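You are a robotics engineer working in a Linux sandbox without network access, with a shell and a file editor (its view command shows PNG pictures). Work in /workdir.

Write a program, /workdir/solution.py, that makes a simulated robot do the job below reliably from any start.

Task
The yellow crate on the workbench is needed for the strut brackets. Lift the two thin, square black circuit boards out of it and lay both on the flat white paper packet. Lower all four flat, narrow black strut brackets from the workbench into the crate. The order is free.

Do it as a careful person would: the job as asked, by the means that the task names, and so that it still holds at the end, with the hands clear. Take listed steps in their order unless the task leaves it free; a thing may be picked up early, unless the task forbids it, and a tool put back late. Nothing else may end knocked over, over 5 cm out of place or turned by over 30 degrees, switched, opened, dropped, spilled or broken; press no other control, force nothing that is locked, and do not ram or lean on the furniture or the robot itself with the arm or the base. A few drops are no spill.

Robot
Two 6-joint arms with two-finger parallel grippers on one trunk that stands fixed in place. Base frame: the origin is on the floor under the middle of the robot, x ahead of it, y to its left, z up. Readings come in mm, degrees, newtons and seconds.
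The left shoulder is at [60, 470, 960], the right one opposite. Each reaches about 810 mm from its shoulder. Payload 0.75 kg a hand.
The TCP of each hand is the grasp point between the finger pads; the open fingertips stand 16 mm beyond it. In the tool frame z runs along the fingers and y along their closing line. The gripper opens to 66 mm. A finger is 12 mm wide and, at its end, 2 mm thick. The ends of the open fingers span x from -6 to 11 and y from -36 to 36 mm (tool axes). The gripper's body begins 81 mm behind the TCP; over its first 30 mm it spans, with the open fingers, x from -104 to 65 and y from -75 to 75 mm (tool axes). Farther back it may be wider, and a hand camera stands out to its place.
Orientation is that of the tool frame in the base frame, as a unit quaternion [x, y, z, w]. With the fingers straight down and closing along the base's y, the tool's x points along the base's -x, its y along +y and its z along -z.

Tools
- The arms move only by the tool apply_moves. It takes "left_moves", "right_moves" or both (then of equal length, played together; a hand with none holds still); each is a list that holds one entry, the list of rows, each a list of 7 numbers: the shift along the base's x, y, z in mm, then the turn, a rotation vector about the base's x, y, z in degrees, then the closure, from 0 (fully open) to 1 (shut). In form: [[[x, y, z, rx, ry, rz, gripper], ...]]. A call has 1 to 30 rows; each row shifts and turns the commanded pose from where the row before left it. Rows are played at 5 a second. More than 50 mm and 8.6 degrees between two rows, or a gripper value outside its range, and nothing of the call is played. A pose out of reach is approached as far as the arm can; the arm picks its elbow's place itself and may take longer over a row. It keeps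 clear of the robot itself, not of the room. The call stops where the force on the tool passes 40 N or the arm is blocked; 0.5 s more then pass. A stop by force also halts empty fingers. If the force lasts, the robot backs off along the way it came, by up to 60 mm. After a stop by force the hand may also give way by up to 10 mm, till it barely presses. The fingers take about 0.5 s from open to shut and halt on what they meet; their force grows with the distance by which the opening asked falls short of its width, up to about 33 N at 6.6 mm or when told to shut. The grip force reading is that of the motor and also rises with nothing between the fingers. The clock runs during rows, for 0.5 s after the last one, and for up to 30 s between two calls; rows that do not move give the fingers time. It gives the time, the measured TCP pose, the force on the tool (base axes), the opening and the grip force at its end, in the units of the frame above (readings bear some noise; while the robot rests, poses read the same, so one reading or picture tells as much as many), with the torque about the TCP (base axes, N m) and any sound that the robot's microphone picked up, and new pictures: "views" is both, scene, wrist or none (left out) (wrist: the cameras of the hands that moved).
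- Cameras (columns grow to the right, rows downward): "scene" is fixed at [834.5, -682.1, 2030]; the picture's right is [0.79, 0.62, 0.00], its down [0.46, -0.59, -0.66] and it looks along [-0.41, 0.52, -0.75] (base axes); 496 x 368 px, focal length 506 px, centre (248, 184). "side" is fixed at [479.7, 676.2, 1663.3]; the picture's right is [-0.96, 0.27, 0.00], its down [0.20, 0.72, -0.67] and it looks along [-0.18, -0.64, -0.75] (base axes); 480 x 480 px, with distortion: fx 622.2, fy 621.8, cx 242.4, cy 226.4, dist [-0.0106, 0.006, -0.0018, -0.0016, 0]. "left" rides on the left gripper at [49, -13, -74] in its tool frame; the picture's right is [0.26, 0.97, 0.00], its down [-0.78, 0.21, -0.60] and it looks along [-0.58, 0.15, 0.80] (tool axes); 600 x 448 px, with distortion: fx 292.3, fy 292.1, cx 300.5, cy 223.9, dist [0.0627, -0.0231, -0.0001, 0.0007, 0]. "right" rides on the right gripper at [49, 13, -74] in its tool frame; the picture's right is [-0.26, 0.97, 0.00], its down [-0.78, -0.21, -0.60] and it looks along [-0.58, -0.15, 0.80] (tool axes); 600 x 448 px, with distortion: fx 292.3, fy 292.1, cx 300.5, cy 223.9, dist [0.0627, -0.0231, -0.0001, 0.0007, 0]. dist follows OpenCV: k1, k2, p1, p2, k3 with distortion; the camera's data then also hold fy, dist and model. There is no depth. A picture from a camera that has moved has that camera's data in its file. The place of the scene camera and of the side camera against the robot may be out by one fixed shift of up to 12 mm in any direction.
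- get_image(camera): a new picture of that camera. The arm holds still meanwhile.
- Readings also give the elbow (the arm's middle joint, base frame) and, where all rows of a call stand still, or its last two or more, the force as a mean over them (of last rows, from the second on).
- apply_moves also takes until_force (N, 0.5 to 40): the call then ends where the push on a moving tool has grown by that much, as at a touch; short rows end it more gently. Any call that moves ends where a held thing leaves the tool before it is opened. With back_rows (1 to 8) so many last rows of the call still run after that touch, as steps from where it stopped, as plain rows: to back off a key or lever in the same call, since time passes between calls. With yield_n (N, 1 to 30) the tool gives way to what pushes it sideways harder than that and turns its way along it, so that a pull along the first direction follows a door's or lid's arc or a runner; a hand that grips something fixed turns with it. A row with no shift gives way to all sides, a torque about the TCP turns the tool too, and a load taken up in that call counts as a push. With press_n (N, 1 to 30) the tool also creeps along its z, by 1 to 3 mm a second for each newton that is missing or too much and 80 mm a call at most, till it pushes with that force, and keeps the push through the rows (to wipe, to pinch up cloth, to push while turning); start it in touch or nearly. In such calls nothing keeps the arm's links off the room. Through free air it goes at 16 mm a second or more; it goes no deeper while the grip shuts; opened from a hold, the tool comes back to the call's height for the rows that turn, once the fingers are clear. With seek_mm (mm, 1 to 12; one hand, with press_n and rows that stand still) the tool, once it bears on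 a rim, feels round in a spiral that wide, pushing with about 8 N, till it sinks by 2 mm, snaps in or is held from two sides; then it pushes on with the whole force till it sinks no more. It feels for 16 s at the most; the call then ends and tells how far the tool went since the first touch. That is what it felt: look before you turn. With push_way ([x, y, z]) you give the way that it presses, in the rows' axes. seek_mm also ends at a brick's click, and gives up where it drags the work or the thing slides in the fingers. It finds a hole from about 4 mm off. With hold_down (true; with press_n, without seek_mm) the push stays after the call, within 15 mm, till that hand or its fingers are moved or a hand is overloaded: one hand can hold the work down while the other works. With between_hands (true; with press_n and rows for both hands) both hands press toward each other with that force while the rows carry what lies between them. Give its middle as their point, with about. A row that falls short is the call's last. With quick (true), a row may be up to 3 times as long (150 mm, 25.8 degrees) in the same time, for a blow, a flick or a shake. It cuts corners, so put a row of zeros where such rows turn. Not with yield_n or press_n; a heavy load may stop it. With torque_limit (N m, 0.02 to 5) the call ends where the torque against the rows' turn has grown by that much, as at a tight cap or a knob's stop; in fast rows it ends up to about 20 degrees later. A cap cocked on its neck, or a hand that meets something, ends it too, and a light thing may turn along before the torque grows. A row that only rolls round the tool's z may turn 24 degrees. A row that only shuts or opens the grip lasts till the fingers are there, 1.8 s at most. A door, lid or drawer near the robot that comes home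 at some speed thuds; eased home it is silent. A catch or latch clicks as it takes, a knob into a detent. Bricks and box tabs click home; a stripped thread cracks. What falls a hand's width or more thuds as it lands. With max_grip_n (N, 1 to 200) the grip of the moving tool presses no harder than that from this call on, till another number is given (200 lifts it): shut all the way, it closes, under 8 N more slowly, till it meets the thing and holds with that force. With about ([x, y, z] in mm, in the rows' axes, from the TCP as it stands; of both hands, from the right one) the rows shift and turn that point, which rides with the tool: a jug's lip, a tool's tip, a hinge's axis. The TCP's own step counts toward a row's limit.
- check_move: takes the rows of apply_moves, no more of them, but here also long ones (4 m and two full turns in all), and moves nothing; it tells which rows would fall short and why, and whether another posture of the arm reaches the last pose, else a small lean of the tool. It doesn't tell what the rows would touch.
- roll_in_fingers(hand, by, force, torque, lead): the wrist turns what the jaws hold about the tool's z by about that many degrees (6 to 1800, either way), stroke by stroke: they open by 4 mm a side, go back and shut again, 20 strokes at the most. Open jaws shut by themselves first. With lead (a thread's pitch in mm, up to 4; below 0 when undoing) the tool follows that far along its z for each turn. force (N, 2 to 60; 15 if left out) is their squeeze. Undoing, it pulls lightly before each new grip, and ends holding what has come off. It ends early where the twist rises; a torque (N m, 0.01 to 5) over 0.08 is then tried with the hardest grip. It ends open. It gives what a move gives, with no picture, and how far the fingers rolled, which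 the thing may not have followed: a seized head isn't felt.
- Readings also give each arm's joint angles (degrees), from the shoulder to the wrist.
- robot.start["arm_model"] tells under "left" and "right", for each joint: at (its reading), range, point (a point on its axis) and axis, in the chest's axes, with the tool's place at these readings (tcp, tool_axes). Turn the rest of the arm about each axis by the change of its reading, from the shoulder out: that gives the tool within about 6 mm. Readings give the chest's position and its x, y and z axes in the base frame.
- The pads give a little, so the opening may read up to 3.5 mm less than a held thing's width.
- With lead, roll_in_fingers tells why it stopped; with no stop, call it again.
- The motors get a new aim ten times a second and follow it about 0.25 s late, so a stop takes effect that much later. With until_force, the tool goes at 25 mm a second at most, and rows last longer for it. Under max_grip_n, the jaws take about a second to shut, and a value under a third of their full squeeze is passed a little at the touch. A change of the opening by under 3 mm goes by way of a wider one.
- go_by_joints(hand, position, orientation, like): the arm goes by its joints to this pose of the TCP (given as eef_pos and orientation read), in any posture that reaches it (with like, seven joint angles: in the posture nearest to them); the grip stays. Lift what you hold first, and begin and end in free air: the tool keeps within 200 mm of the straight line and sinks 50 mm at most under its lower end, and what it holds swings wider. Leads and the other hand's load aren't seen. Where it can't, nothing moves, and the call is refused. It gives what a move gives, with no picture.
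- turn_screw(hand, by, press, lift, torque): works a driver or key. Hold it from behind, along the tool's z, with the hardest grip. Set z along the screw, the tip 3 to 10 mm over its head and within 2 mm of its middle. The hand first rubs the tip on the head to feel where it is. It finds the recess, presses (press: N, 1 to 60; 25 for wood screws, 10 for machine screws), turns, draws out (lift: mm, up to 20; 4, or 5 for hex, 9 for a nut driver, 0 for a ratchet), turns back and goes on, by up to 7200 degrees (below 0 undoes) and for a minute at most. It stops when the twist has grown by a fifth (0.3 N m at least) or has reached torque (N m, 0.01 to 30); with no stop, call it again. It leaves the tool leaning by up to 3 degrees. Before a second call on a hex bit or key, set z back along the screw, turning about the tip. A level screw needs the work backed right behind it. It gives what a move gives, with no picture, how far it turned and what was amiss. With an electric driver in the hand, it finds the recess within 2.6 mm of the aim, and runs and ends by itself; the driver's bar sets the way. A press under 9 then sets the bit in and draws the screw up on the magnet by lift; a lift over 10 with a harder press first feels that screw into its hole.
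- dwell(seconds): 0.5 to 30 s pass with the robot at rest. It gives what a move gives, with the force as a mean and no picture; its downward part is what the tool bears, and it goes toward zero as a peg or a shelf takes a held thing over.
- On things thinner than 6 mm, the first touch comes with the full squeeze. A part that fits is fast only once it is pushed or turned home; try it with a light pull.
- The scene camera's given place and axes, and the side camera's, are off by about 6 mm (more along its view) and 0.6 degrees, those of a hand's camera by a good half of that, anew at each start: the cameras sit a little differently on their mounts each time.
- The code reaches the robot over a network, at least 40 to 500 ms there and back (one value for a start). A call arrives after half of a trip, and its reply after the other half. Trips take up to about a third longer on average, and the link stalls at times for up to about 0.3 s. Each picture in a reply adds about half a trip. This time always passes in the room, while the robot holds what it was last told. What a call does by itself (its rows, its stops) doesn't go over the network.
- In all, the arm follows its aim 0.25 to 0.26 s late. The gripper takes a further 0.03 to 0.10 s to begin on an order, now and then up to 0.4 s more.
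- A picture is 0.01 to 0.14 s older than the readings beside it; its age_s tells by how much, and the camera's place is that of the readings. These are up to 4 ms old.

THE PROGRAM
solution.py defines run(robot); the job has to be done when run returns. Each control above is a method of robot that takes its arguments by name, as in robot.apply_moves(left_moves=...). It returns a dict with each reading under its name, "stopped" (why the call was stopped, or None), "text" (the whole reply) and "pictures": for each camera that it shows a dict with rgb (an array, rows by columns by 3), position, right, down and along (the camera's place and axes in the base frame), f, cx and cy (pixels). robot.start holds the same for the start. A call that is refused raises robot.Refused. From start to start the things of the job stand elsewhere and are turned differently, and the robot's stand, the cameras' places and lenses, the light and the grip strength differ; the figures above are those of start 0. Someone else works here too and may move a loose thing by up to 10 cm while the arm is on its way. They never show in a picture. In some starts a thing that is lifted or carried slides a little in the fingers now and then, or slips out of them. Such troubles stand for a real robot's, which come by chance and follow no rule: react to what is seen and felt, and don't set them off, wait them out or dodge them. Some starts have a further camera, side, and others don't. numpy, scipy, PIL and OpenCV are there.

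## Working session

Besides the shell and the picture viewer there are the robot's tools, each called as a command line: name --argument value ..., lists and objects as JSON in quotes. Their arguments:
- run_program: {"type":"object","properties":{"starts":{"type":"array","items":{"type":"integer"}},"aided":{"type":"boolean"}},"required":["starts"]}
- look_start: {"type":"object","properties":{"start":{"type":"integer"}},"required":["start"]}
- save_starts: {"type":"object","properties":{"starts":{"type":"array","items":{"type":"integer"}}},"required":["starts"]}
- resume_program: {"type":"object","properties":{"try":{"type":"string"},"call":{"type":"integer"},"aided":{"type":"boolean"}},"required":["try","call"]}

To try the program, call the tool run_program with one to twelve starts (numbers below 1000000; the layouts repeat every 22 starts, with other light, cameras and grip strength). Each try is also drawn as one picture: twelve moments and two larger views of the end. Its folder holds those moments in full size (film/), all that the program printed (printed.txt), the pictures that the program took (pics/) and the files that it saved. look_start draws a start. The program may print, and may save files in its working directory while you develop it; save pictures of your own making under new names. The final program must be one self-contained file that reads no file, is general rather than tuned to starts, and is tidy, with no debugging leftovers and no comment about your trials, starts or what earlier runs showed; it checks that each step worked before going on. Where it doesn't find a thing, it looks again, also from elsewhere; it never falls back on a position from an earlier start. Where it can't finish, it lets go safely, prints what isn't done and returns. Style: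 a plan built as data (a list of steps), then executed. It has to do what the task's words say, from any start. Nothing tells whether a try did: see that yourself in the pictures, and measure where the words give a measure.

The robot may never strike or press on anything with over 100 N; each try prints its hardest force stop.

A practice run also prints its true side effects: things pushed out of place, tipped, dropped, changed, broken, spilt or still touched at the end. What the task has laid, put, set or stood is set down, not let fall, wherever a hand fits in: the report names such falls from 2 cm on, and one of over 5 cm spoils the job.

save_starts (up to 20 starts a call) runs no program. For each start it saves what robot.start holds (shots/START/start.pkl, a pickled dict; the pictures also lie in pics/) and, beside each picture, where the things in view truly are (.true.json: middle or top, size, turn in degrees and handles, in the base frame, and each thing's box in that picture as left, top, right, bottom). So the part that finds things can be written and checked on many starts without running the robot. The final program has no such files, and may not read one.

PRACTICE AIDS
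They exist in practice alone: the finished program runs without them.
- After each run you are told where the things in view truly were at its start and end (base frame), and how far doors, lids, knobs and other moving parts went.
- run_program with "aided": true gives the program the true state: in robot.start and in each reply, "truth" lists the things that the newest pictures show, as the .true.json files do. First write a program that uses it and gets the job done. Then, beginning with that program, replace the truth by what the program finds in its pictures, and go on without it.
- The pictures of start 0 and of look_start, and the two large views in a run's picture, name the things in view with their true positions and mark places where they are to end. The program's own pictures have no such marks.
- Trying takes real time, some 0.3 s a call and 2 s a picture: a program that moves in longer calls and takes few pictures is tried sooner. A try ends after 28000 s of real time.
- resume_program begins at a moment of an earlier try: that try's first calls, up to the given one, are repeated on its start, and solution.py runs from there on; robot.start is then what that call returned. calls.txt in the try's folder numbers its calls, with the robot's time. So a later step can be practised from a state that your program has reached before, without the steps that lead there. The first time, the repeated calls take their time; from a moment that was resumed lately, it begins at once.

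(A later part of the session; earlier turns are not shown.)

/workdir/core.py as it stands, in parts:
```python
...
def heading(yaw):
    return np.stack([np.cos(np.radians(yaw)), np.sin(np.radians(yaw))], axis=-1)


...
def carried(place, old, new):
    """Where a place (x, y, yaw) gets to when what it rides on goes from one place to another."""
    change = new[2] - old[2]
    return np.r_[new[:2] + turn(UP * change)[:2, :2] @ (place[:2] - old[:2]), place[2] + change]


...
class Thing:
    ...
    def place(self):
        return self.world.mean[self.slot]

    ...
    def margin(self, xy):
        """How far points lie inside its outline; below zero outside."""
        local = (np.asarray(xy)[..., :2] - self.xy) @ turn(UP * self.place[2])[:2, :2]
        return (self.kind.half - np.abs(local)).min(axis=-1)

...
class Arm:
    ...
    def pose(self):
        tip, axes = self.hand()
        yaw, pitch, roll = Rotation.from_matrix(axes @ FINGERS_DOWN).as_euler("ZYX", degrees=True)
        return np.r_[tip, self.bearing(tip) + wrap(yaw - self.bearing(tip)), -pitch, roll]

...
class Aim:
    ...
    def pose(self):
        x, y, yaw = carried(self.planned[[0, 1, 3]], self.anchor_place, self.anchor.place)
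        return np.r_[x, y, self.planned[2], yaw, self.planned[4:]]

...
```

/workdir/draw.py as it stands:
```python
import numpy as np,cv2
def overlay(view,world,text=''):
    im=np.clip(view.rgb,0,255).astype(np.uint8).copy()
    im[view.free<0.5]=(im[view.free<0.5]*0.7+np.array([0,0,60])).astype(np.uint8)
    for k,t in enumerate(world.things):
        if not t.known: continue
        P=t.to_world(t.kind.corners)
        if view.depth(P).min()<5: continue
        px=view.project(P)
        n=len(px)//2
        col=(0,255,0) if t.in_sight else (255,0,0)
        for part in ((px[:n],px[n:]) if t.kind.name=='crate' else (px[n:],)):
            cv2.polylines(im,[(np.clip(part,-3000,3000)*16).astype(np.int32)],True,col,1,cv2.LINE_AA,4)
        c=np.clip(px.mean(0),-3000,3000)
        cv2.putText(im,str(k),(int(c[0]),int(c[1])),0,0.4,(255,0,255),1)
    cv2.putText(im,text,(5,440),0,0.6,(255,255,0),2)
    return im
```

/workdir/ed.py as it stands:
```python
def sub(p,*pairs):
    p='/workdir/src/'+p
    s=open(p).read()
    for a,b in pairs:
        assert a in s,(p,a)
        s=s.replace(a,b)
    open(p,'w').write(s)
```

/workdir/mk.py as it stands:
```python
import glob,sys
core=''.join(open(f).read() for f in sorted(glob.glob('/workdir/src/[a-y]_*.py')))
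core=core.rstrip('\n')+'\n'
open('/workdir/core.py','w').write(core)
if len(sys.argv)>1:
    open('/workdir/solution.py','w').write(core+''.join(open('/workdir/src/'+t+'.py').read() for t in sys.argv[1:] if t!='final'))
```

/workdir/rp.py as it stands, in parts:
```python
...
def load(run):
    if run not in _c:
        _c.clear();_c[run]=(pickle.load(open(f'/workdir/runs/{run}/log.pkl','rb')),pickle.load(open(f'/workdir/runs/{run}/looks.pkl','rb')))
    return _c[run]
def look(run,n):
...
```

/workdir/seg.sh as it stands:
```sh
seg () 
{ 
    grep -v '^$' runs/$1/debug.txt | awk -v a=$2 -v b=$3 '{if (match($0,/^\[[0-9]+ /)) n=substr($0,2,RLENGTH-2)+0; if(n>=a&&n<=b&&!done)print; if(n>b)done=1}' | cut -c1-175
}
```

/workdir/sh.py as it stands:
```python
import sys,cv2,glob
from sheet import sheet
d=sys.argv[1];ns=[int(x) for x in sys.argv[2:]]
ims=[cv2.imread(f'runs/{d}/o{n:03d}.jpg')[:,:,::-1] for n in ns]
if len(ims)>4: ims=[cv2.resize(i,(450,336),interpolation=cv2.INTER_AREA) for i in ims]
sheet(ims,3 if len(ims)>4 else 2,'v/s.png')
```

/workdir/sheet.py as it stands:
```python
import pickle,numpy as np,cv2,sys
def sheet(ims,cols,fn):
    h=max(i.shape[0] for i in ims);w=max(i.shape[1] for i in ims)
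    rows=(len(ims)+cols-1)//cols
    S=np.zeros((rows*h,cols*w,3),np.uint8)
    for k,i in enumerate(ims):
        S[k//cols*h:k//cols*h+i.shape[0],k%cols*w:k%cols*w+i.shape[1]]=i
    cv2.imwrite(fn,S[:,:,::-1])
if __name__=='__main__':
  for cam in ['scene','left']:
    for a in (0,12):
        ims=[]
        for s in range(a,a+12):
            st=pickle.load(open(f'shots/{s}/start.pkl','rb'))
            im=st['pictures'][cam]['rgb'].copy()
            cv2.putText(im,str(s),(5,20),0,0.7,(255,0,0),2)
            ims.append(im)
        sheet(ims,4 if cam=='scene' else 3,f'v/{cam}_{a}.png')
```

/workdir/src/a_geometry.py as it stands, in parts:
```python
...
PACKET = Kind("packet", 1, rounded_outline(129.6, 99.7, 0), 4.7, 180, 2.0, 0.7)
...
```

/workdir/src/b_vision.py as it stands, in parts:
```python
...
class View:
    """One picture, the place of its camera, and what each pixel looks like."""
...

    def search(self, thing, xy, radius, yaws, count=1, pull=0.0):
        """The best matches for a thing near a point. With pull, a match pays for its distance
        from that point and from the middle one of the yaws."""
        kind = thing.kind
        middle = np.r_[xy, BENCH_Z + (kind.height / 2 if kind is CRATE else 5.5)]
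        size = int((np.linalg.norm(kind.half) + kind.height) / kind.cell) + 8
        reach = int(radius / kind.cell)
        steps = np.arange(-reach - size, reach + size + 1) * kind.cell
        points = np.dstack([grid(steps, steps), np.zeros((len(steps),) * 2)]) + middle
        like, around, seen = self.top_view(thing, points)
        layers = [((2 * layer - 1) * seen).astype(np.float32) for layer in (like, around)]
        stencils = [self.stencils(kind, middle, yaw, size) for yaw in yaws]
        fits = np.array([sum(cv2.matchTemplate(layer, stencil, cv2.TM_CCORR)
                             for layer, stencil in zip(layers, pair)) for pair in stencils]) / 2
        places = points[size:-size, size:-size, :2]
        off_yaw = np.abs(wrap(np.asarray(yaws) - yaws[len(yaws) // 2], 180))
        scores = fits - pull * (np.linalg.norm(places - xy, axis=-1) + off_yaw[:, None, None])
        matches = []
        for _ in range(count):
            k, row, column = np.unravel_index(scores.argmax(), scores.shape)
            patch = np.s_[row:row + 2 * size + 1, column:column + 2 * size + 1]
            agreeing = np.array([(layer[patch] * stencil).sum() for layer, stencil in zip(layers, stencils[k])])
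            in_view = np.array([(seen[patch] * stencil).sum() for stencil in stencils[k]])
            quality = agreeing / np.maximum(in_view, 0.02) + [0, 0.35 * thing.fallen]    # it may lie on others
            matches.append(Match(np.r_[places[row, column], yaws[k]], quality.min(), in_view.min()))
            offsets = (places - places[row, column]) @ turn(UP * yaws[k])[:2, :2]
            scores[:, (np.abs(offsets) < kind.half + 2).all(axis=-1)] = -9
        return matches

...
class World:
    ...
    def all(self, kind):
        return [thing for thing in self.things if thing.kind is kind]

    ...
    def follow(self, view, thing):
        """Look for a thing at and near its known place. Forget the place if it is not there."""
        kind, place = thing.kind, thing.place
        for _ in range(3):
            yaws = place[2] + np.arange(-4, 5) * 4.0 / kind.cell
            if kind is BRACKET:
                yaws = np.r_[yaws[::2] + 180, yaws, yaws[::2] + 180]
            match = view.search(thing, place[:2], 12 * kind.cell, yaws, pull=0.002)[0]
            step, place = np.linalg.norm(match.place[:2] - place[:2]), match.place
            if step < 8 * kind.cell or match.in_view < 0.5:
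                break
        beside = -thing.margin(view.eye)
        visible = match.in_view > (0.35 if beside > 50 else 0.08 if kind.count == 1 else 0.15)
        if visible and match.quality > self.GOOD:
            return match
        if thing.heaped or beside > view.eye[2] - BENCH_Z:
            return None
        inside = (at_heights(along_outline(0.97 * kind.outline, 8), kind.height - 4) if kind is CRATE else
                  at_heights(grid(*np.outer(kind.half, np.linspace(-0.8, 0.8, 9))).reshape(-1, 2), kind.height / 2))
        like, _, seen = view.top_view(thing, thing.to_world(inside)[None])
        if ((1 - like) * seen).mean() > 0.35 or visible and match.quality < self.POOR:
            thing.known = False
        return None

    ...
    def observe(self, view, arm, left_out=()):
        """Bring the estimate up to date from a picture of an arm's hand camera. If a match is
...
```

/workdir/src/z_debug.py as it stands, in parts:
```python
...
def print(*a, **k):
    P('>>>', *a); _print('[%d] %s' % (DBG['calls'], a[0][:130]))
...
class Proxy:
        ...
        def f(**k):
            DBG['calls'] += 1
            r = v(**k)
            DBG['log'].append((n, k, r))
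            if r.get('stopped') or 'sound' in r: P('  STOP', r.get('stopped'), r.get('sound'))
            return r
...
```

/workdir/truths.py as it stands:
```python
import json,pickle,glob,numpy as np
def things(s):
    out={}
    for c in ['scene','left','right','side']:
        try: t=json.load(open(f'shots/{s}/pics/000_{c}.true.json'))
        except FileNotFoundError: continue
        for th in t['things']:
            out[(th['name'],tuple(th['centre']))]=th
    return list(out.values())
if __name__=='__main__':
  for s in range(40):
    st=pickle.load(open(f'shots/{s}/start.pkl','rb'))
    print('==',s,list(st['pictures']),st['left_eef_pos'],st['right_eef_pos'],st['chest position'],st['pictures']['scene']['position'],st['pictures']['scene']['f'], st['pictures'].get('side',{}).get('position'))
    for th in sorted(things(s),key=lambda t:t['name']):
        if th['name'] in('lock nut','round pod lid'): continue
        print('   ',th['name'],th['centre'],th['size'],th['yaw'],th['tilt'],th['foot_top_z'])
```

run_program --starts '[48,2,0,12,15,6]'

```text
start 48: the program ran to its end; ended at 1292 s after 645 calls; force stops 0; side effects: none; picture: runs/030_start48/film.png
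truly, at the start (base frame, mm): square sensor board middle [364.0, -70.0, 907.0], turned -90.0 degrees; white packet middle [565.0, -202.0, 902.0], turned -173.0 degrees; square sensor board middle [415.0, -70.0, 908.0], turned -90.0 degrees; strut bracket middle [427.0, -203.0, 904.0], turned 141.0 degrees; yellow crate middle [389.0, -70.0, 936.0], turned -90.0 degrees; strut bracket middle [472.0, -190.0, 904.0], turned -126.0 degrees; strut bracket middle [470.0, -233.0, 904.0], turned -127.0 degrees; strut bracket middle [419.0, -256.0, 904.0], turned -124.0 degrees
truly, at the end (base frame, mm): square sensor board middle [564.0, -235.0, 907.0], turned -79.0 degrees; white packet middle [565.0, -202.0, 902.0], turned -173.0 degrees; square sensor board middle [558.0, -173.0, 907.0], turned -170.0 degrees; strut bracket middle [421.0, -86.0, 908.0], turned 176.0 degrees; yellow crate middle [387.0, -71.0, 935.0], turned -90.0 degrees; strut bracket middle [353.0, -88.0, 908.0], turned 180.0 degrees; strut bracket middle [375.0, -58.0, 908.0], turned -179.0 degrees; strut bracket middle [361.0, -90.0, 920.0], turned 170.0 degrees; cap screw middle [438.0, -782.0, 902.0], turned 111.0 degrees; hex driver middle [489.0, -815.0, 908.0], turned 4.0 degrees
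[25] dropping board at [ 466. -252.  940.]
[27] lay board 1 on the packet: test drop
[76] lay board 2 on the packet: stopped in row 4 (right hand): the held thing left the tool; the commanded pose is now the measured one
[116] dropping bracket at [ 469. -187.  935.]
[118] lower bracket 1 into the crate: test drop
[233] lower bracket 4 into the crate: no bracket is to be seen
[260] lower bracket 4 into the crate: no bracket is to be seen
[287] lower bracket 4 into the crate: no bracket is to be seen
[314] lower bracket 4 into the crate: no bracket is to be seen
[341] lower bracket 4 into the crate: no bracket is to be seen
[368] lower bracket 4 into the crate: no bracket is to be seen
[395] lower bracket 4 into the crate: no bracket is to be seen
[422] lower bracket 4 into the crate: no bracket is to be seen
[449] lower bracket 4 into the crate: no bracket is to be seen
[476] lower bracket 4 into the crate: no bracket is to be seen
[503] lower bracket 4 into the crate: no bracket is to be seen
[530] lower bracket 4 into the crate: no bracket is to be seen
[557] lower bracket 4 into the crate: no bracket is to be seen
[584] lower bracket 4 into the crate: no bracket is to be seen
[611] lower bracket 4 into the crate: no bracket is to be seen
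[638] lower bracket 4 into the crate: no bracket is to be seen
[645] Not done: lower bracket 4 into the crate

start 2: the program ran to its end; ended at 475 s after 279 calls; force stops 0; side effects: none; picture: runs/030_start2/film.png
truly, at the start (base frame, mm): square sensor board middle [364.0, -20.0, 907.0], turned -90.0 degrees; white packet middle [566.0, -156.0, 902.0], turned -179.0 degrees; square sensor board middle [415.0, -20.0, 908.0], turned -90.0 degrees; strut bracket middle [427.0, -153.0, 904.0], turned 141.0 degrees; yellow crate middle [389.0, -20.0, 936.0], turned -90.0 degrees; strut bracket middle [472.0, -140.0, 904.0], turned -126.0 degrees; strut bracket middle [470.0, -183.0, 904.0], turned -127.0 degrees; strut bracket middle [419.0, -206.0, 904.0], turned -124.0 degrees
truly, at the end (base frame, mm): square sensor board middle [561.0, -192.0, 907.0], turned -86.0 degrees; white packet middle [567.0, -160.0, 902.0], turned -179.0 degrees; square sensor board middle [561.0, -133.0, 907.0], turned -166.0 degrees; strut bracket middle [364.0, -33.0, 908.0], turned 179.0 degrees; yellow crate middle [386.0, -16.0, 935.0], turned -89.0 degrees; strut bracket middle [411.0, -18.0, 908.0], turned -105.0 degrees; strut bracket middle [361.0, -1.0, 917.0], turned -176.0 degrees; strut bracket middle [358.0, -5.0, 908.0], turned -173.0 degrees; hex driver middle [372.0, -757.0, 909.0], turned 73.0 degrees; hex driver middle [489.0, -765.0, 908.0], turned 4.0 degrees
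[29] dropping board at [ 478. -196.  938.]
[31] lay board 1 on the packet: test drop
[90] dropping board at [ 435. -198.  940.]
[92] lay board 2 on the packet: test drop
[112] dragged to [[475.0, -219.0]]
[112] lay board 2 on the packet: the hand has no room at the board
[148] dropping bracket at [ 487. -157.  934.]
[150] lower bracket 1 into the crate: test drop
[279] The job is done.

start 0: the program ran to its end; ended at 573 s after 326 calls; force stops 0; side effects: none; picture: runs/030_start0/film.png
truly, at the start (base frame, mm): square sensor board middle [272.0, 173.0, 907.0], turned -45.0 degrees; white packet middle [522.0, 255.0, 902.0], turned -113.0 degrees; square sensor board middle [307.0, 208.0, 908.0], turned -45.0 degrees; strut bracket middle [410.0, 123.0, 904.0], turned -174.0 degrees; yellow crate middle [289.0, 190.0, 936.0], turned -45.0 degrees; strut bracket middle [432.0, 164.0, 904.0], turned -81.0 degrees; strut bracket middle [462.0, 132.0, 904.0], turned -82.0 degrees; strut bracket middle [442.0, 79.0, 904.0], turned -79.0 degrees; nut bag middle [364.0, 341.0, 909.0], turned -18.0 degrees; lock nut middle [400.0, 317.0, 902.0], turned -45.0 degrees; lock nut middle [399.0, 329.0, 902.0], turned -25.0 degrees; round pod lid middle [616.0, 449.0, 1014.0], turned -17.0 degrees; parachute pod middle [616.0, 449.0, 955.0], turned -17.0 degrees
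truly, at the end (base frame, mm): square sensor board middle [505.0, 262.0, 907.0], turned -32.0 degrees; white packet middle [523.0, 256.0, 902.0], turned -113.0 degrees; square sensor board middle [554.0, 243.0, 907.0], turned 66.0 degrees; strut bracket middle [304.0, 218.0, 908.0], turned 46.0 degrees; yellow crate middle [293.0, 184.0, 935.0], turned -44.0 degrees; strut bracket middle [278.0, 150.0, 908.0], turned -134.0 degrees; strut bracket middle [259.0, 172.0, 908.0], turned -134.0 degrees; strut bracket middle [326.0, 198.0, 908.0], turned -133.0 degrees; nut bag middle [364.0, 342.0, 909.0], turned -18.0 degrees; lock nut middle [399.0, 329.0, 902.0], turned -25.0 degrees; lock nut middle [400.0, 317.0, 902.0], turned -45.0 degrees; round pod lid middle [616.0, 449.0, 1014.0], turned -17.0 degrees; parachute pod middle [616.0, 449.0, 955.0], turned -17.0 degrees
[26] dropping board at [417. 136. 937.]
[28] lay board 1 on the packet: test drop
[63] lay board 1 on the packet: the packet keeps turning up elsewhere
[82] lay board 1 on the packet: the packet keeps turning up elsewhere
[101] lay board 1 on the packet: the packet keeps turning up elsewhere
[107] lay board 1 on the packet: stopped in row 5 (left hand): the held thing left the tool; the commanded pose is now the measured one
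[125] dropping board at [431. 148. 939.]
[127] lay board 1 on the packet: test drop
[195] dropping bracket at [413. 110. 942.]
[197] lower bracket 1 into the crate: test drop
[209] lower bracket 1 into the crate: a finger came down on something beside the bracket
[326] The job is done.

start 12: the program ran to its end; ended at 449 s after 283 calls; force stops 0; side effects: none; picture: runs/030_start12/film.png
truly, at the start (base frame, mm): square sensor board middle [414.0, -20.0, 907.0], turned -90.0 degrees; white packet middle [627.0, -188.0, 902.0], turned -148.0 degrees; square sensor board middle [465.0, -20.0, 908.0], turned -90.0 degrees; strut bracket middle [477.0, -153.0, 904.0], turned 141.0 degrees; yellow crate middle [439.0, -20.0, 936.0], turned -90.0 degrees; strut bracket middle [522.0, -140.0, 904.0], turned -126.0 degrees; strut bracket middle [520.0, -184.0, 904.0], turned -127.0 degrees; strut bracket middle [469.0, -207.0, 904.0], turned -124.0 degrees; nut bag middle [598.0, 34.0, 909.0], turned -63.0 degrees
truly, at the end (base frame, mm): square sensor board middle [632.0, -220.0, 907.0], turned 28.0 degrees; white packet middle [626.0, -187.0, 902.0], turned -148.0 degrees; square sensor board middle [598.0, -168.0, 907.0], turned -58.0 degrees; strut bracket middle [415.0, -35.0, 908.0], turned 178.0 degrees; yellow crate middle [436.0, -18.0, 935.0], turned -89.0 degrees; strut bracket middle [413.0, -34.0, 917.0], turned 178.0 degrees; strut bracket middle [414.0, -1.0, 908.0], turned -178.0 degrees; strut bracket middle [470.0, -23.0, 908.0], turned -90.0 degrees; hex driver middle [422.0, -757.0, 909.0], turned 73.0 degrees; hex driver middle [539.0, -766.0, 908.0], turned 4.0 degrees
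[30] dropping board at [ 521. -138.  939.]
[32] lay board 1 on the packet: test drop
[95] dragged to [[495.0, -113.0]]
[95] lay board 2 on the packet: the hand has no room at the board
[109] dropping board at [ 474. -206.  940.]
[111] lay board 2 on the packet: test drop
[161] dropping bracket at [ 528. -187.  937.]
[163] lower bracket 1 into the crate: test drop
[283] The job is done.

start 15: the program ran to its end; ended at 461 s after 248 calls; force stops 0; side effects: none; picture: runs/030_start15/film.png
truly, at the start (base frame, mm): square sensor board middle [314.0, -70.0, 907.0], turned -90.0 degrees; white packet middle [523.0, -247.0, 902.0], turned 13.0 degrees; square sensor board middle [365.0, -70.0, 908.0], turned -90.0 degrees; strut bracket middle [377.0, -203.0, 904.0], turned 141.0 degrees; yellow crate middle [339.0, -70.0, 936.0], turned -90.0 degrees; strut bracket middle [422.0, -190.0, 904.0], turned -126.0 degrees; strut bracket middle [420.0, -233.0, 904.0], turned -127.0 degrees; strut bracket middle [369.0, -256.0, 904.0], turned -124.0 degrees
truly, at the end (base frame, mm): square sensor board middle [530.0, -274.0, 907.0], turned -76.0 degrees; white packet middle [521.0, -243.0, 902.0], turned 13.0 degrees; square sensor board middle [512.0, -214.0, 907.0], turned -73.0 degrees; strut bracket middle [311.0, -54.0, 908.0], turned -178.0 degrees; yellow crate middle [338.0, -67.0, 935.0], turned -90.0 degrees; strut bracket middle [372.0, -55.0, 908.0], turned -178.0 degrees; strut bracket middle [369.0, -82.0, 908.0], turned 178.0 degrees; strut bracket middle [307.0, -82.0, 908.0], turned -178.0 degrees; cap screw middle [388.0, -782.0, 902.0], turned 111.0 degrees; hex driver middle [439.0, -815.0, 908.0], turned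 4.0 degrees
[25] dropping board at [ 395. -246.  940.]
[27] lay board 1 on the packet: test drop
[73] dragged to [[425.0, -272.0]]
[73] lay board 2 on the packet: the hand has no room at the board
[90] dropping board at [ 416. -175.  938.]
[92] lay board 2 on the packet: test drop
[134] dropping bracket at [ 440. -201.  936.]
[136] lower bracket 1 into the crate: test drop
[248] The job is done.

start 6: the program ran to its end; ended at 414 s after 271 calls; force stops 0; side effects: none; picture: runs/030_start6/film.png
truly, at the start (base frame, mm): square sensor board middle [364.0, -20.0, 907.0], turned -90.0 degrees; white packet middle [587.0, -134.0, 902.0], turned -73.0 degrees; square sensor board middle [415.0, -20.0, 908.0], turned -90.0 degrees; strut bracket middle [427.0, -153.0, 904.0], turned 141.0 degrees; yellow crate middle [389.0, -20.0, 936.0], turned -90.0 degrees; strut bracket middle [472.0, -140.0, 904.0], turned -126.0 degrees; strut bracket middle [470.0, -184.0, 904.0], turned -127.0 degrees; strut bracket middle [419.0, -207.0, 904.0], turned -124.0 degrees
truly, at the end (base frame, mm): square sensor board middle [563.0, -143.0, 907.0], turned 114.0 degrees; white packet middle [588.0, -136.0, 902.0], turned -74.0 degrees; square sensor board middle [612.0, -133.0, 907.0], turned 27.0 degrees; strut bracket middle [354.0, -36.0, 908.0], turned 180.0 degrees; yellow crate middle [387.0, -18.0, 935.0], turned -90.0 degrees; strut bracket middle [414.0, -31.0, 908.0], turned -179.0 degrees; strut bracket middle [368.0, -5.0, 908.0], turned -177.0 degrees; strut bracket middle [418.0, -30.0, 917.0], turned -180.0 degrees; hex driver middle [372.0, -757.0, 909.0], turned 73.0 degrees; hex driver middle [489.0, -766.0, 908.0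], turned 4.0 degrees
[29] dropping board at [ 498. -180.  946.]
[31] lay board 1 on the packet: test drop
[51] lay board 1 on the packet: stopped in row 9 (right hand): the held thing left the tool; the commanded pose is now the measured one
[68] lay board 1 on the packet: stopped in row 1 (right hand): the held thing left the tool; the commanded pose is now the measured one
[143] dropping bracket at [ 484. -138.  938.]
[145] lower bracket 1 into the crate: test drop
[271] The job is done.
```

```bash
cd /workdir; source seg.sh; seg 030_start48 116 215 | grep -E "look|>>>|disc|aim|PLACED|touch|grip" | cut -c1-150 | head -64; echo; seg 030_start0 28 66 | grep -E "look|>>>|disc|aim|PLACED|touch|grip|distr" | cut -c1-150
```

```text
[116 222s] >>> dropping bracket at [ 469. -187.  935.]
[118 225s] >>> lower bracket 1 into the crate: test drop
[123 233s] look 28 [ 417 -202  996  -37   10    1] kkkksss- br0.69/0.48 br0.50/0.86 br0.90/0.88
[125 237s] look 29 [ 417 -200  943  -37   10    0] kkkkkks- br0.84/0.79
[128 241s] look 30 [ 419 -198  915  -37   10    2] kkkkkks- br0.87/0.72
[128 241s]  aim bracket 6 [ 417.3 -199.6  900.9  -37.3    9.8    0.3] cost 1.1
[130 245s]   touch -0.6 off [ 0.2 -0.2 -0.6 -0.   0.  -0. ] lead [ 1.1 -0.8  0.4] F [-9.4, -7.8, 10.4]
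[131 250s]   grip 14.8 9.6 [ 417.6 -199.2  900.3  -37.     9.9    0.2]
[134 256s] look 31 [ 367  -89 1035   51    1    0] skssss-- cr0.92/0.22 bo0.66/0.56 bo0.95/0.63 br0.73/0.75 br0.64/0.80
[136 261s] look 32 [411 -86 993   0  10  -3] skkkss-- cr0.86/0.22 br0.83/0.44 br0.89/0.36
[140 269s]  aim crate 0 [410.1 -86.1 906.   -0.3   9.9  -2.7] cost 0.8
[142 272s]   touch 0.6 off [ 1.1 -0.9  0.6 -0.2  0.3 -0.1] lead [ 1.  -1.2  0.7] F [-3.4, -3.7, 8.4]
[146 277s] look 33 [ 411  -86 1000    0   11   -3] skkksss- cr0.92/0.24 br0.87/0.48 br0.85/0.39 br0.90/0.92
[146 277s] PLACED 385,-73,0 561,-205,-84 560,-238,9 555,-177,8 463,-212,-120 463,-183,-147 419,-87,179 468,-187,-172
[149 284s] look 34 [ 458 -224  995   61   12    2] ksskssk- pa0.79/0.38 bo0.69/0.76 br0.62/0.85 br0.40/0.76
[151 287s] look 35 [ 457 -225  942   60   12    2] kkkkskk- br0.77/0.79
[154 292s] look 36 [ 459 -222  916   60   14    0] kkkkskk- br0.93/0.67
[154 292s]  aim bracket 4 [ 457.3 -222.8  901.4   60.4   12.6    1.4] cost 1.4
[156 296s]   touch -0.3 off [ 0.6 -0.3 -0.3  0.3 -0.   0.1] lead [ 0.6 -0.3 -0.2] F [-12.0, -7.5, 8.2]
[157 299s]   grip 15.1 9.6 [ 461.8 -224.9  900.8   60.4   12.6    1. ]
[160 304s] look 37 [ 369  -93 1037   50    2    0] skss-sk- cr0.90/0.24 bo0.68/0.63 bo0.94/0.63 br0.64/1.00
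[162 309s] look 38 [359 -63 991   0   8   4] skkk-kk- cr0.87/0.23
[166 317s]  aim crate 0 [361.  -60.6 909.2   0.    7.4   2.4] cost 1.0
[169 321s]   touch -3.5 off [ 0.7 -0.4 -3.5 -0.1 -0.1 -0.4] lead [ 1.3 -0.9  0.6] F [-7.4, -10.9, 10.2]
[173 327s] look 39 [363 -61 996   0   9   3] skkksks- cr0.91/0.30 br0.90/1.00 br0.74/0.64
[173 327s] PLACED 385,-72,0 562,-205,-84 561,-238,9 556,-177,8 373,-60,-179 439,-198,28 419,-87,179 468,-187,-172
[176 332s] look 40 [ 441 -200  995   29    7    0] kkksssk- bo0.95/0.69 br0.43/0.35 br0.81/0.85
[179 336s] look 41 [ 446 -196 1029   35   -3    0] ksssssk- pa0.80/0.58 bo0.68/0.36 bo0.92/1.00 br0.55/0.79 br0.81/1.00
[182 342s] look 42 [ 462 -186  997   34    8    0] ksssksk- pa0.82/0.37 bo0.70/0.40 bo0.94/0.50 br0.81/1.00
[184 346s] look 43 [ 464 -183  940   34    7    0] kkkkksk- br0.81/0.98
[187 350s] look 44 [ 463 -184  911   34    9    0] kkkkksk- br0.75/0.80
[187 350s]  aim bracket 5 [ 463.5 -184.7  900.7   33.5    7.6    0.1] cost 0.0
[189 354s]   touch -0.6 off [-0.3 -0.7 -0.6  0.1  0.2  0.2] lead [ 0.6 -0.5  0.3] F [-1.5, -0.8, 12.7]
[190 358s]   grip 13.6 9.7 [ 464.5 -186.1  900.1   33.5    7.6    0.2]
[193 363s] look 45 [ 366  -93 1037   50    1    0] sksss-k- cr0.89/0.20 bo0.70/0.62 bo0.92/0.61 br0.81/0.63
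[195 367s] look 46 [356 -90 996  -1   0  -5] skkks-k- cr0.77/0.16 br0.94/0.71
[198 374s]  aim crate 0 [355.5 -89.6 908.6  -0.6   0.1  -5.4] cost 1.9
[201 378s]   touch -2.9 off [-0.  -0.1 -2.9 -0.   0.2 -0.1] lead [ 1.3 -1.   0.8] F [-2.8, -4.2, 12.8]
[205 384s] look 47 [355 -91 998   0   1  -5] skkkssk- cr0.93/0.24 br0.90/0.70 br0.73/0.81
[205 384s] PLACED 385,-71,-1 562,-205,-84 560,-238,9 556,-177,8 373,-60,-179 366,-91,-189 419,-87,179 468,-187,-172
[208 389s] look 48 [ 442 -204 1057   34   -1    0] ksssskk- pa0.80/0.64 bo0.69/0.69 bo0.92/1.00 br0.59/0.99
[210 392s] look 49 [ 372  -91 1031   51    0    0] sksssss- cr0.85/0.65 bo0.66/0.56 bo0.86/0.51 br0.85/1.00 br0.66/1.00 br0.79/0.92
[212 396s] look 50 [ 360  -77 1032    5    1    0] sskssss- cr0.84/0.65 pa0.76/0.40 bo0.92/0.99 br0.86/1.00 br0.70/0.92 br0.83/0.86
[214 401s] look 51 [ 391 -104 1030   96    1    1] skkksks- cr0.84/0.72 br0.74/1.00 br0.75/0.90

[28 53s] >>> lay board 1 on the packet: test drop
[33 60s] look 9 [ 282  197 1038  -51   -5    1] sks-sksk cr0.89/0.70 bo0.83/1.00 br0.69/0.96 br0.55/1.00
[36 67s] look 10 [ 307  206  993 -133    5   -1] sks-k-k- cr0.93/0.47 bo0.83/1.00
[38 71s] look 11 [ 306  206  947 -133    5    0] kks-k-k- bo0.82/1.00
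[41 75s] look 12 [ 308  202  922 -133    5    2] kks-k-k- bo0.83/0.71
[41 75s]  aim board 2 [ 308.1  204.4  905.1 -132.8    5.1   -0. ] cost 3.4
[43 78s]   touch 0.3 off [ 0.2 -0.1  0.3 -0.2  0.4 -0.1] lead [ 0.9  0.1 -0.8] F [-7.5, 7.8, 10.0]
[44 81s]   grip 39.3 9.5 [ 308.   204.2  905.4 -133.     5.5   -0.3]
[48 92s] look 13 [550 245 936 -23   7   0] ks--k-k- pa0.85/0.24
[51 96s] look 14 [ 493  156 1039  -25   13    0] ks--s-k- pa0.60/0.46 br0.44/0.19
[53 102s] look 15 [520 256 940 -25   8   0] ks--k-k- pa0.70/0.26
[56 106s] look 16 [ 480  159 1036  -25    9    0] ks--s-s- pa0.91/0.46 br0.83/0.77 br0.89/0.53
[58 113s] look 17 [552 243 937 -25   6   0] ks--k-k- pa0.86/0.24
[61 117s] look 18 [ 494  153 1037  -25   13    0] ks--s-k- pa0.62/0.46 br0.40/0.18
[63 123s] look 19 [517 258 936 -25   7   0] ks--k-k- pa0.63/0.29
[63 123s] >>> lay board 1 on the packet: the packet keeps turning up elsewhere
```

```bash
cd /workdir; python3 sh.py 030_start0 13 14 15 16; cp v/s.png v/s1.png; python3 sh.py 030_start48 28 34 35 37 40 49; cp v/s.png v/s2.png
```

```text
(no output)
```

View /workdir/v/s1.png

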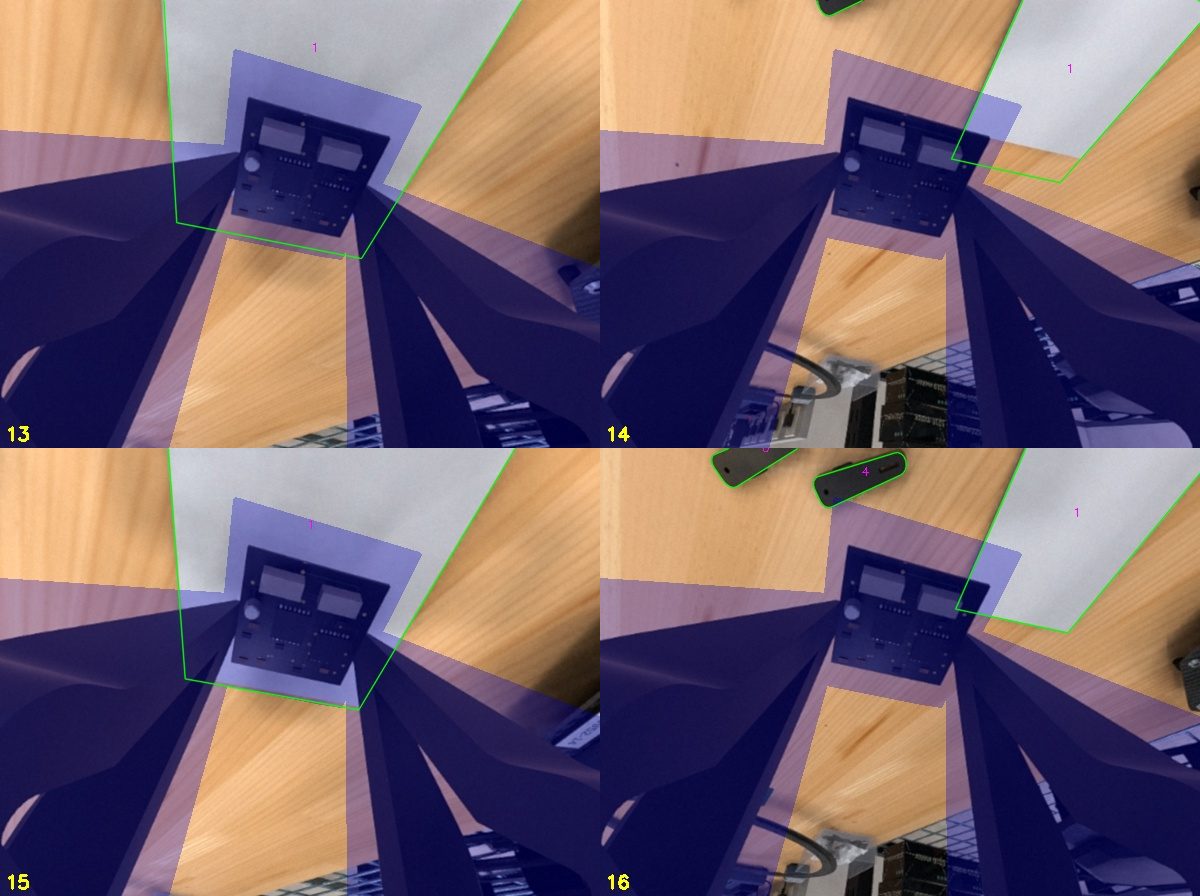

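View /workdir/v/s2.png

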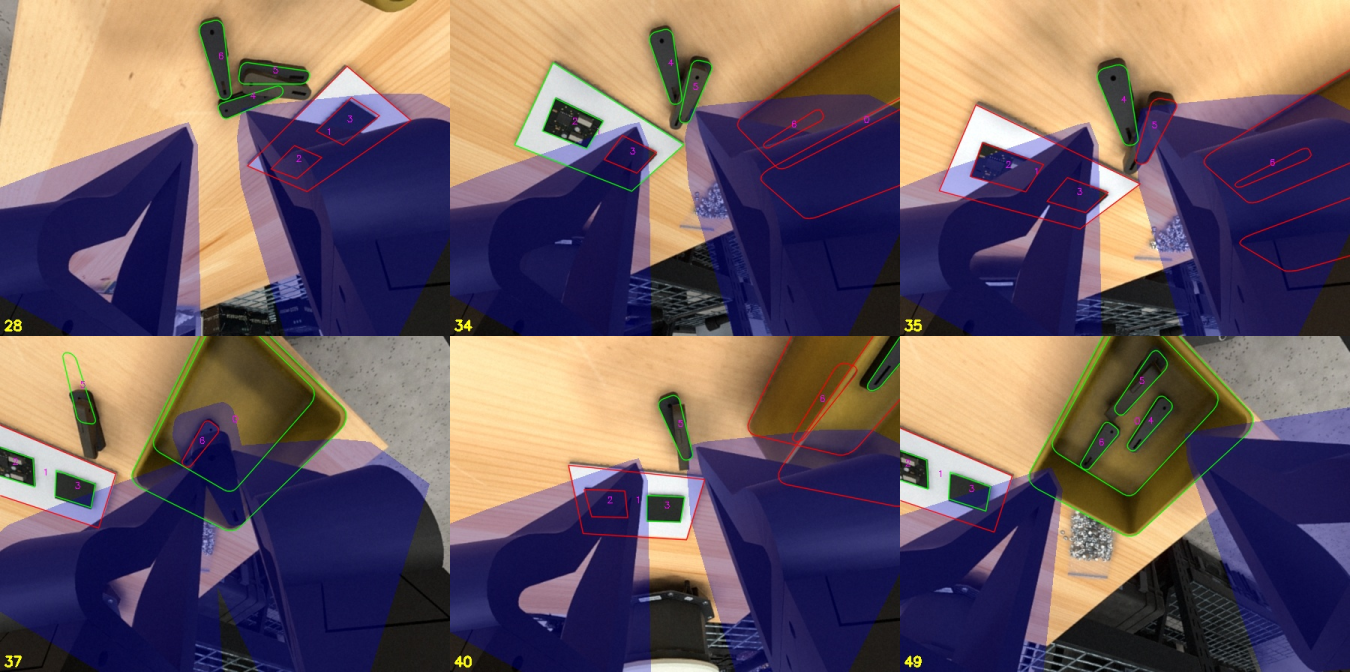

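```bash
cd /workdir; cat rp.py; cat t19.py; cat t17.py
```

```text
"""replay of one look of a run: returns view, world, arm as they were before observe"""
import pickle, numpy as np, cv2
from core import *
np.set_printoptions(precision=2,suppress=True,linewidth=200)
class R: pass
_c={}
def load(run):
    if run not in _c:
        _c.clear();_c[run]=(pickle.load(open(f'/workdir/runs/{run}/log.pkl','rb')),pickle.load(open(f'/workdir/runs/{run}/looks.pkl','rb')))
    return _c[run]
def look(run,n):
    L,K=load(run);k=K[n-1];r=R();r.start=L[0][2];w=World();a=Arm(r,k['side'],w)
    w.mean=k['mean'].copy();w.spread=k['spread'].copy()
    for t,kn in zip(w.things,k['known']): t.known=kn
    a.joints=k['joints'];a.opening=k['opening'];a.eye=k['eye'];a.eye_checked=True
    if k['load']: a.load=Load(w.things[k['load'][0]],*k['load'][1:3])
    f=[q for q in K if q['side']==k['side']][0]
    v=View(L[k['call']][2]['pictures'][k['side']],View(L[f['call']][2]['pictures'][k['side']]).tint)
    v.eye,v.axes=a.eye,a.eye_axes
    a.blank_out_hand(v)
    a.place_camera(v)
    return v,w,a
# replays: which looks lose or distrust things; are set-down targets in sight
from rp import *
import glob,sys
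part=int(sys.argv[1]);N=0
_o=World.observe
def o(self,v,a,lo=()):
    if any(t.kind.count==1 for t in lo): print(run,n,'distrust',[t.kind.name for t in lo],'load',bool(a.load))
    _o(self,v,a,lo)
World.observe=o
for i,f in enumerate(sorted(glob.glob('runs/*/looks.pkl'))):
    run=f.split('/')[1]
    if run[:3] not in ('009','010','021') or i%2!=part: continue
    L,K=load(run)
    for n in range(1,len(K or [])+1):
        if n>5 and not K[n-1]['load'] and n%3: continue
        v,w,a=look(run,n);N+=1
        was=[t.known for t in w.things]
        w.observe(v,a,a.held)
        lost=[t.kind.name for k,t in enumerate(w.things) if was[k] and not t.known]
        if lost: print(run,n,'lost',lost,'load',bool(a.load),a.pose.round())
        if a.load:
            t=w.crate if a.load.thing.kind is BRACKET else w.packet
            z=a.pose[2]
            if (abs(z-995)<12 if t is w.crate else z<950) and t.margin(a.pose)>-10 and not t.in_sight: print(run,n,'target unseen',t.kind.name,a.pose.round())
        if n==4 and not (w.crate.known and w.packet.known): print(run,'survey',''.join('-ks'[t.known+t.in_sight] for t in w.things))
print('looks',N)
from rp import *
from draw import overlay
from sheet import sheet
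import sys
ims=[]
for spec in sys.argv[1:]:
    run,n=spec.split(':');v,w,a=look(run,int(n));w.observe(v,a,a.held)
    print(spec,''.join('-ks'[t.known+t.in_sight] for t in w.things),w.crate.place,w.mean[a.slot][:7])
    ims+=[overlay(v,w,spec)[::1],np.dstack([v.dark*255,v.wood*255,v.yellow*255]).astype(np.uint8)]
ims=[cv2.resize(i,(450,336),interpolation=cv2.INTER_AREA) for i in ims]
sheet(ims,4,'v/s.png')
```

```bash
cd /workdir; cat > t26.py <<'EOF'
from rp import *
import sys
_s=View.search
def s(self,thing,xy,radius,yaws,count=1,pull=0.0):
    m=_s(self,thing,xy,radius,yaws,count,pull)
    if thing.kind is PACKET: print('   search',np.array(xy),'->',m[0].place,'%.2f %.2f'%m[0][1:])
    return m
View.search=s
for spec in sys.argv[1:]:
    run,n=spec.split(':');v,w,a=look(run,int(n));print(spec,w.packet.place);w.observe(v,a,a.held);print('  after',w.packet.place,w.mean[a.slot][:7])
EOF
python3 t26.py 030_start0:13 030_start0:14 030_start0:15 030_start0:16 030_start0:17
```

```text
030_start0:13 [522.28 255.59 -22.8 ]
   search [522.28 255.59] -> [546.28 243.59 -22.8 ] 0.85 0.24
  after [547.01 245.35 -22.74] [-0.79  0.13 -0.43  1.55  0.45  1.72 -0.66]
030_start0:14 [547.01 245.35 -22.74]
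   search [547.01 245.35] -> [541.01 243.35 -22.74] 0.60 0.46
  after [547.55 245.83 -23.15] [-0.76  0.09 -0.35  1.48  0.41  1.57 -0.44]
030_start0:15 [547.55 245.83 -23.15]
   search [547.55 245.83] -> [525.55 253.83 -23.15] 0.70 0.26
  after [525.78 254.28 -22.89] [-0.76  0.12 -0.37  1.48  0.4   1.57 -0.43]
030_start0:16 [525.78 254.28 -22.89]
   search [525.78 254.28] -> [519.78 252.28 -22.89] 0.91 0.46
  after [523.42 255.83 -23.04] [-0.73  0.1  -0.36  1.42  0.4   1.54 -0.42]
030_start0:17 [523.42 255.83 -23.04]
   search [523.42 255.83] -> [547.42 243.83 -23.04] 0.86 0.24
  after [547.93 245.04 -22.99] [-0.72  0.14 -0.39  1.42  0.39  1.55 -0.34]
```

```bash
cd /workdir; python3 mk.py; cp core.py core_v4.py; cat > /tmp/e6.py <<'EOF'
import sys; sys.path.insert(0,'/workdir')
from ed import sub
sub('b_vision.py',
('''    def search(self, thing, xy, radius, yaws, count=1, pull=0.0):
        """The best matches for a thing near a point. With pull, a match pays for its distance
        from that point and from the middle one of the yaws."""
        kind = thing.kind
''','''    def search(self, thing, xy, radius, yaws, count=1, expected=False):
        """The best matches for a thing near a point. Where it is expected at that point and at
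        the middle one of the yaws, a match pays for straying, and little for what is out of view."""
        kind = thing.kind
        pull, benefit = (0.002, 0.6) if expected else (0.0, 0.0)
'''),
("layers = [((2 * layer - 1) * seen)","layers = [((2 * layer - 1 - benefit) * seen)"),
("quality = agreeing / np.maximum(in_view, 0.02) + [0, 0.35 * thing.fallen]    # it may lie on others\n",
 "quality = agreeing / np.maximum(in_view, 0.02) + benefit\n            quality[1] += 0.35 * thing.fallen        # other parts may stick out from under it\n"),
("yaws, pull=0.002)[0]","yaws, expected=True)[0]"),
)
EOF
python3 /tmp/e6.py; python3 mk.py; sed -i 's/^from core import \*/import os,importlib;globals().update({k:v for k,v in vars(importlib.import_module(os.environ.get("CORE","core"))).items() if k[0]!="_"})/' rp.py
cat > t27.py <<'EOF'
# regression of following: logged looks as they were, and with the belief of the thing at hand shifted
from rp import *
import glob,sys,collections
S=collections.Counter();bad=[]
runs=[f.split('/')[1] for f in sorted(glob.glob('runs/029_*/looks.pkl'))[::2]]+['021_start0','021_start8','030_start0']
for run in runs:
    L,K=load(run);rng=np.random.default_rng(1)
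    for n in range(5,min(len(K),42)+1):
        v,w,a=look(run,n);was=[(t.known,t.place.copy()) for t in w.things];w.observe(v,a,a.held)
        for t,(kn,p) in zip(w.things,was):
            if kn and not t.known: S['plain lost',t.kind.name]+=1
            elif kn and np.linalg.norm(t.xy-p[:2])>9 and not t.heaped: S['plain jump',t.kind.name]+=1;bad.append((run,n,t.kind.name,int(np.linalg.norm(t.xy-p[:2]))))
            if t.in_sight: S['plain sight',t.kind.name]+=1
        z=a.pose[2]
        if z<975 and not a.load: continue
        c=[t for t in w.things if t.in_sight and t.margin(a.pose)>-15 and not t.heaped and (t.kind.count==1 or w.crate.margin(t.xy)<0)]
        if not c or z>1010: continue
        i=w.things.index(c[0]);ref=was[i][1] if c[0].kind is PACKET else c[0].place.copy()
        for rep in range(2):
            v,w,a=look(run,n);t=w.things[i];d=np.r_[rng.uniform(12,45 if rep else 100)*heading(rng.uniform(0,360)),rng.uniform(-20,20)*rep]
            old=t.place.copy()
            for p in w.parts if t.kind.count==1 else []:
                if p.known and t.margin(p.xy)>0: p.place[:]=carried(p.place,old,old+d)
            t.place[:]=old+d;w.observe(v,a,a.held)
            e=min(np.linalg.norm(u.xy-ref[:2]) if u.known else 999 for u in w.all(t.kind))
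            r='lost' if not t.known else 'unseen' if not t.in_sight else 'right' if e<6 else 'stale' if np.linalg.norm(t.place-old-d)>10 else 'WRONG'
            S['shift',t.kind.name+('+load' if a.load else ''),r]+=1
            if r=='WRONG': bad.append(('W',run,n,t.kind.name,int(e)))
for k in sorted(S): print(*k,S[k])
print(bad)
EOF
(CORE=core_v4 python3 t27.py > /tmp/a.txt & CORE=core python3 t27.py > /tmp/b.txt; wait); cat /tmp/a.txt; echo; cat /tmp/b.txt
```

```text
plain jump bracket 1
plain jump packet 14
plain lost bracket 3
plain sight board 253
plain sight bracket 464
plain sight crate 110
plain sight packet 111
shift board lost 1
shift board right 17
shift board unseen 2
shift bracket right 43
shift bracket unseen 5
shift crate lost 30
shift crate right 27
shift crate stale 4
shift crate unseen 21
shift crate+load WRONG 3
shift crate+load lost 8
shift crate+load right 8
shift crate+load stale 9
shift crate+load unseen 20
shift packet lost 4
shift packet right 21
shift packet stale 1
shift packet unseen 2
shift packet+load WRONG 1
shift packet+load lost 18
shift packet+load right 9
shift packet+load stale 15
shift packet+load unseen 15
[('W', '029_start50', 21, 'crate', 28), ('W', '029_start50', 27, 'crate', 35), ('W', '029_start56', 21, 'crate', 25), ('030_start0', 5, 'bracket', 24), ('030_start0', 13, 'packet', 26), ('030_start0', 15, 'packet', 23), ('030_start0', 17, 'packet', 26), ('030_start0', 19, 'packet', 26), ('030_start0', 20, 'packet', 24), ('W', '030_start0', 20, 'packet', 12), ('030_start0', 22, 'packet', 24), ('030_start0', 24, 'packet', 26), ('030_start0', 26, 'packet', 25), ('030_start0', 27, 'packet', 26), ('030_start0', 29, 'packet', 25), ('030_start0', 31, 'packet', 26), ('030_start0', 33, 'packet', 23), ('030_start0', 34, 'packet', 24), ('030_start0',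 35, 'packet', 29)]

plain jump bracket 2
plain jump packet 13
plain lost bracket 3
plain sight board 250
plain sight bracket 460
plain sight crate 110
plain sight packet 110
shift board lost 2
shift board right 16
shift board unseen 2
shift bracket right 43
shift bracket unseen 5
shift crate lost 29
shift crate right 30
shift crate stale 3
shift crate unseen 20
shift crate+load WRONG 3
shift crate+load lost 4
shift crate+load right 11
shift crate+load stale 5
shift crate+load unseen 25
shift packet lost 3
shift packet right 22
shift packet unseen 3
shift packet+load WRONG 1
shift packet+load lost 15
shift packet+load right 11
shift packet+load stale 14
shift packet+load unseen 17
[('029_start48', 10, 'bracket', 23), ('W', '029_start50', 21, 'crate', 28), ('W', '029_start50', 27, 'crate', 35), ('W', '029_start56', 21, 'crate', 25), ('030_start0', 5, 'bracket', 24), ('030_start0', 14, 'packet', 25), ('030_start0', 15, 'packet', 25), ('030_start0', 18, 'packet', 25), ('030_start0', 19, 'packet', 26), ('W', '030_start0', 20, 'packet', 12), ('030_start0', 21, 'packet', 23), ('030_start0', 22, 'packet', 24), ('030_start0', 25, 'packet', 26), ('030_start0', 26, 'packet', 25), ('030_start0', 28, 'packet', 27), ('030_start0', 29, 'packet', 25), ('030_start0', 32, 'packet', 26), ('030_start0', 33, 'packet', 25), ('030_start0', 35, 'packet', 29)]
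```

```bash
cd /workdir; cat > t28.py <<'EOF'
import glob,re,os,numpy as np
from truths import things
for d in sorted(glob.glob('runs/0[0-2]*_start*')):
    f=d+'/debug.txt' if os.path.exists(d+'/debug.txt') else d+'/printed.txt'
    if not os.path.exists(f) or d[5:8] in('022','023'): continue
    s=int(d.split('start')[1]);T=things(s%22)
    out=[]
    for l in open(f):
        m=re.search(r'aim (bracket|board) \d+ \[\s*([-\d.]+)\s+([-\d.]+)',l)
        if m:
            xy=np.array([float(m[2]),float(m[3])]);e=min(np.linalg.norm(xy-x['centre'][:2]) for x in T if m[1] in x['name'])
            if e>15: out.append((m[1],int(e)))
    if out: print(d,out[:8])
EOF
python3 t28.py; cat > t29.py <<'EOF'
from rp import *
from draw import overlay
from sheet import sheet
ims=[]
for run,n in (('029_start50',21),('029_start50',27),('029_start56',21),('029_start56',27)):
    v,w,a=look(run,n);w.observe(v,a,a.held);ims.append(overlay(v,w,run+str(n)))
sheet(ims,2,'v/s.png')
EOF
python3 t29.py
```

```text
runs/010_start21 [('board', 287)]
runs/010_start6 [('board', 18), ('board', 15)]
runs/010_start8 [('board', 41), ('board', 40)]
runs/015_start26 [('board', 206)]
runs/015_start27 [('board', 249)]
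runs/015_start28 [('board', 17)]
runs/015_start29 [('board', 28)]
runs/019_start24 [('board', 229), ('board', 227), ('board', 227), ('board', 227), ('board', 225), ('board', 225), ('board', 228), ('board', 229)]
runs/019_start26 [('board', 226), ('board', 226), ('board', 227), ('board', 226), ('board', 227), ('board', 226), ('board', 229), ('board', 228)]
runs/020_start22 [('board', 24), ('board', 31), ('board', 25), ('board', 21), ('board', 203)]
runs/020_start25 [('board', 109), ('board', 112)]
runs/020_start27 [('board', 24), ('board', 97)]
runs/020_start28 [('board', 15), ('board', 142), ('board', 192)]
runs/020_start34 [('board', 118), ('board', 120)]
runs/021_start8 [('board', 42)]
runs/029_start48 [('board', 224), ('board', 121), ('board', 122), ('board', 123), ('board', 123), ('board', 123), ('board', 124), ('board', 125)]
runs/029_start50 [('board', 16)]
runs/029_start52 [('board', 43), ('board', 41)]
```

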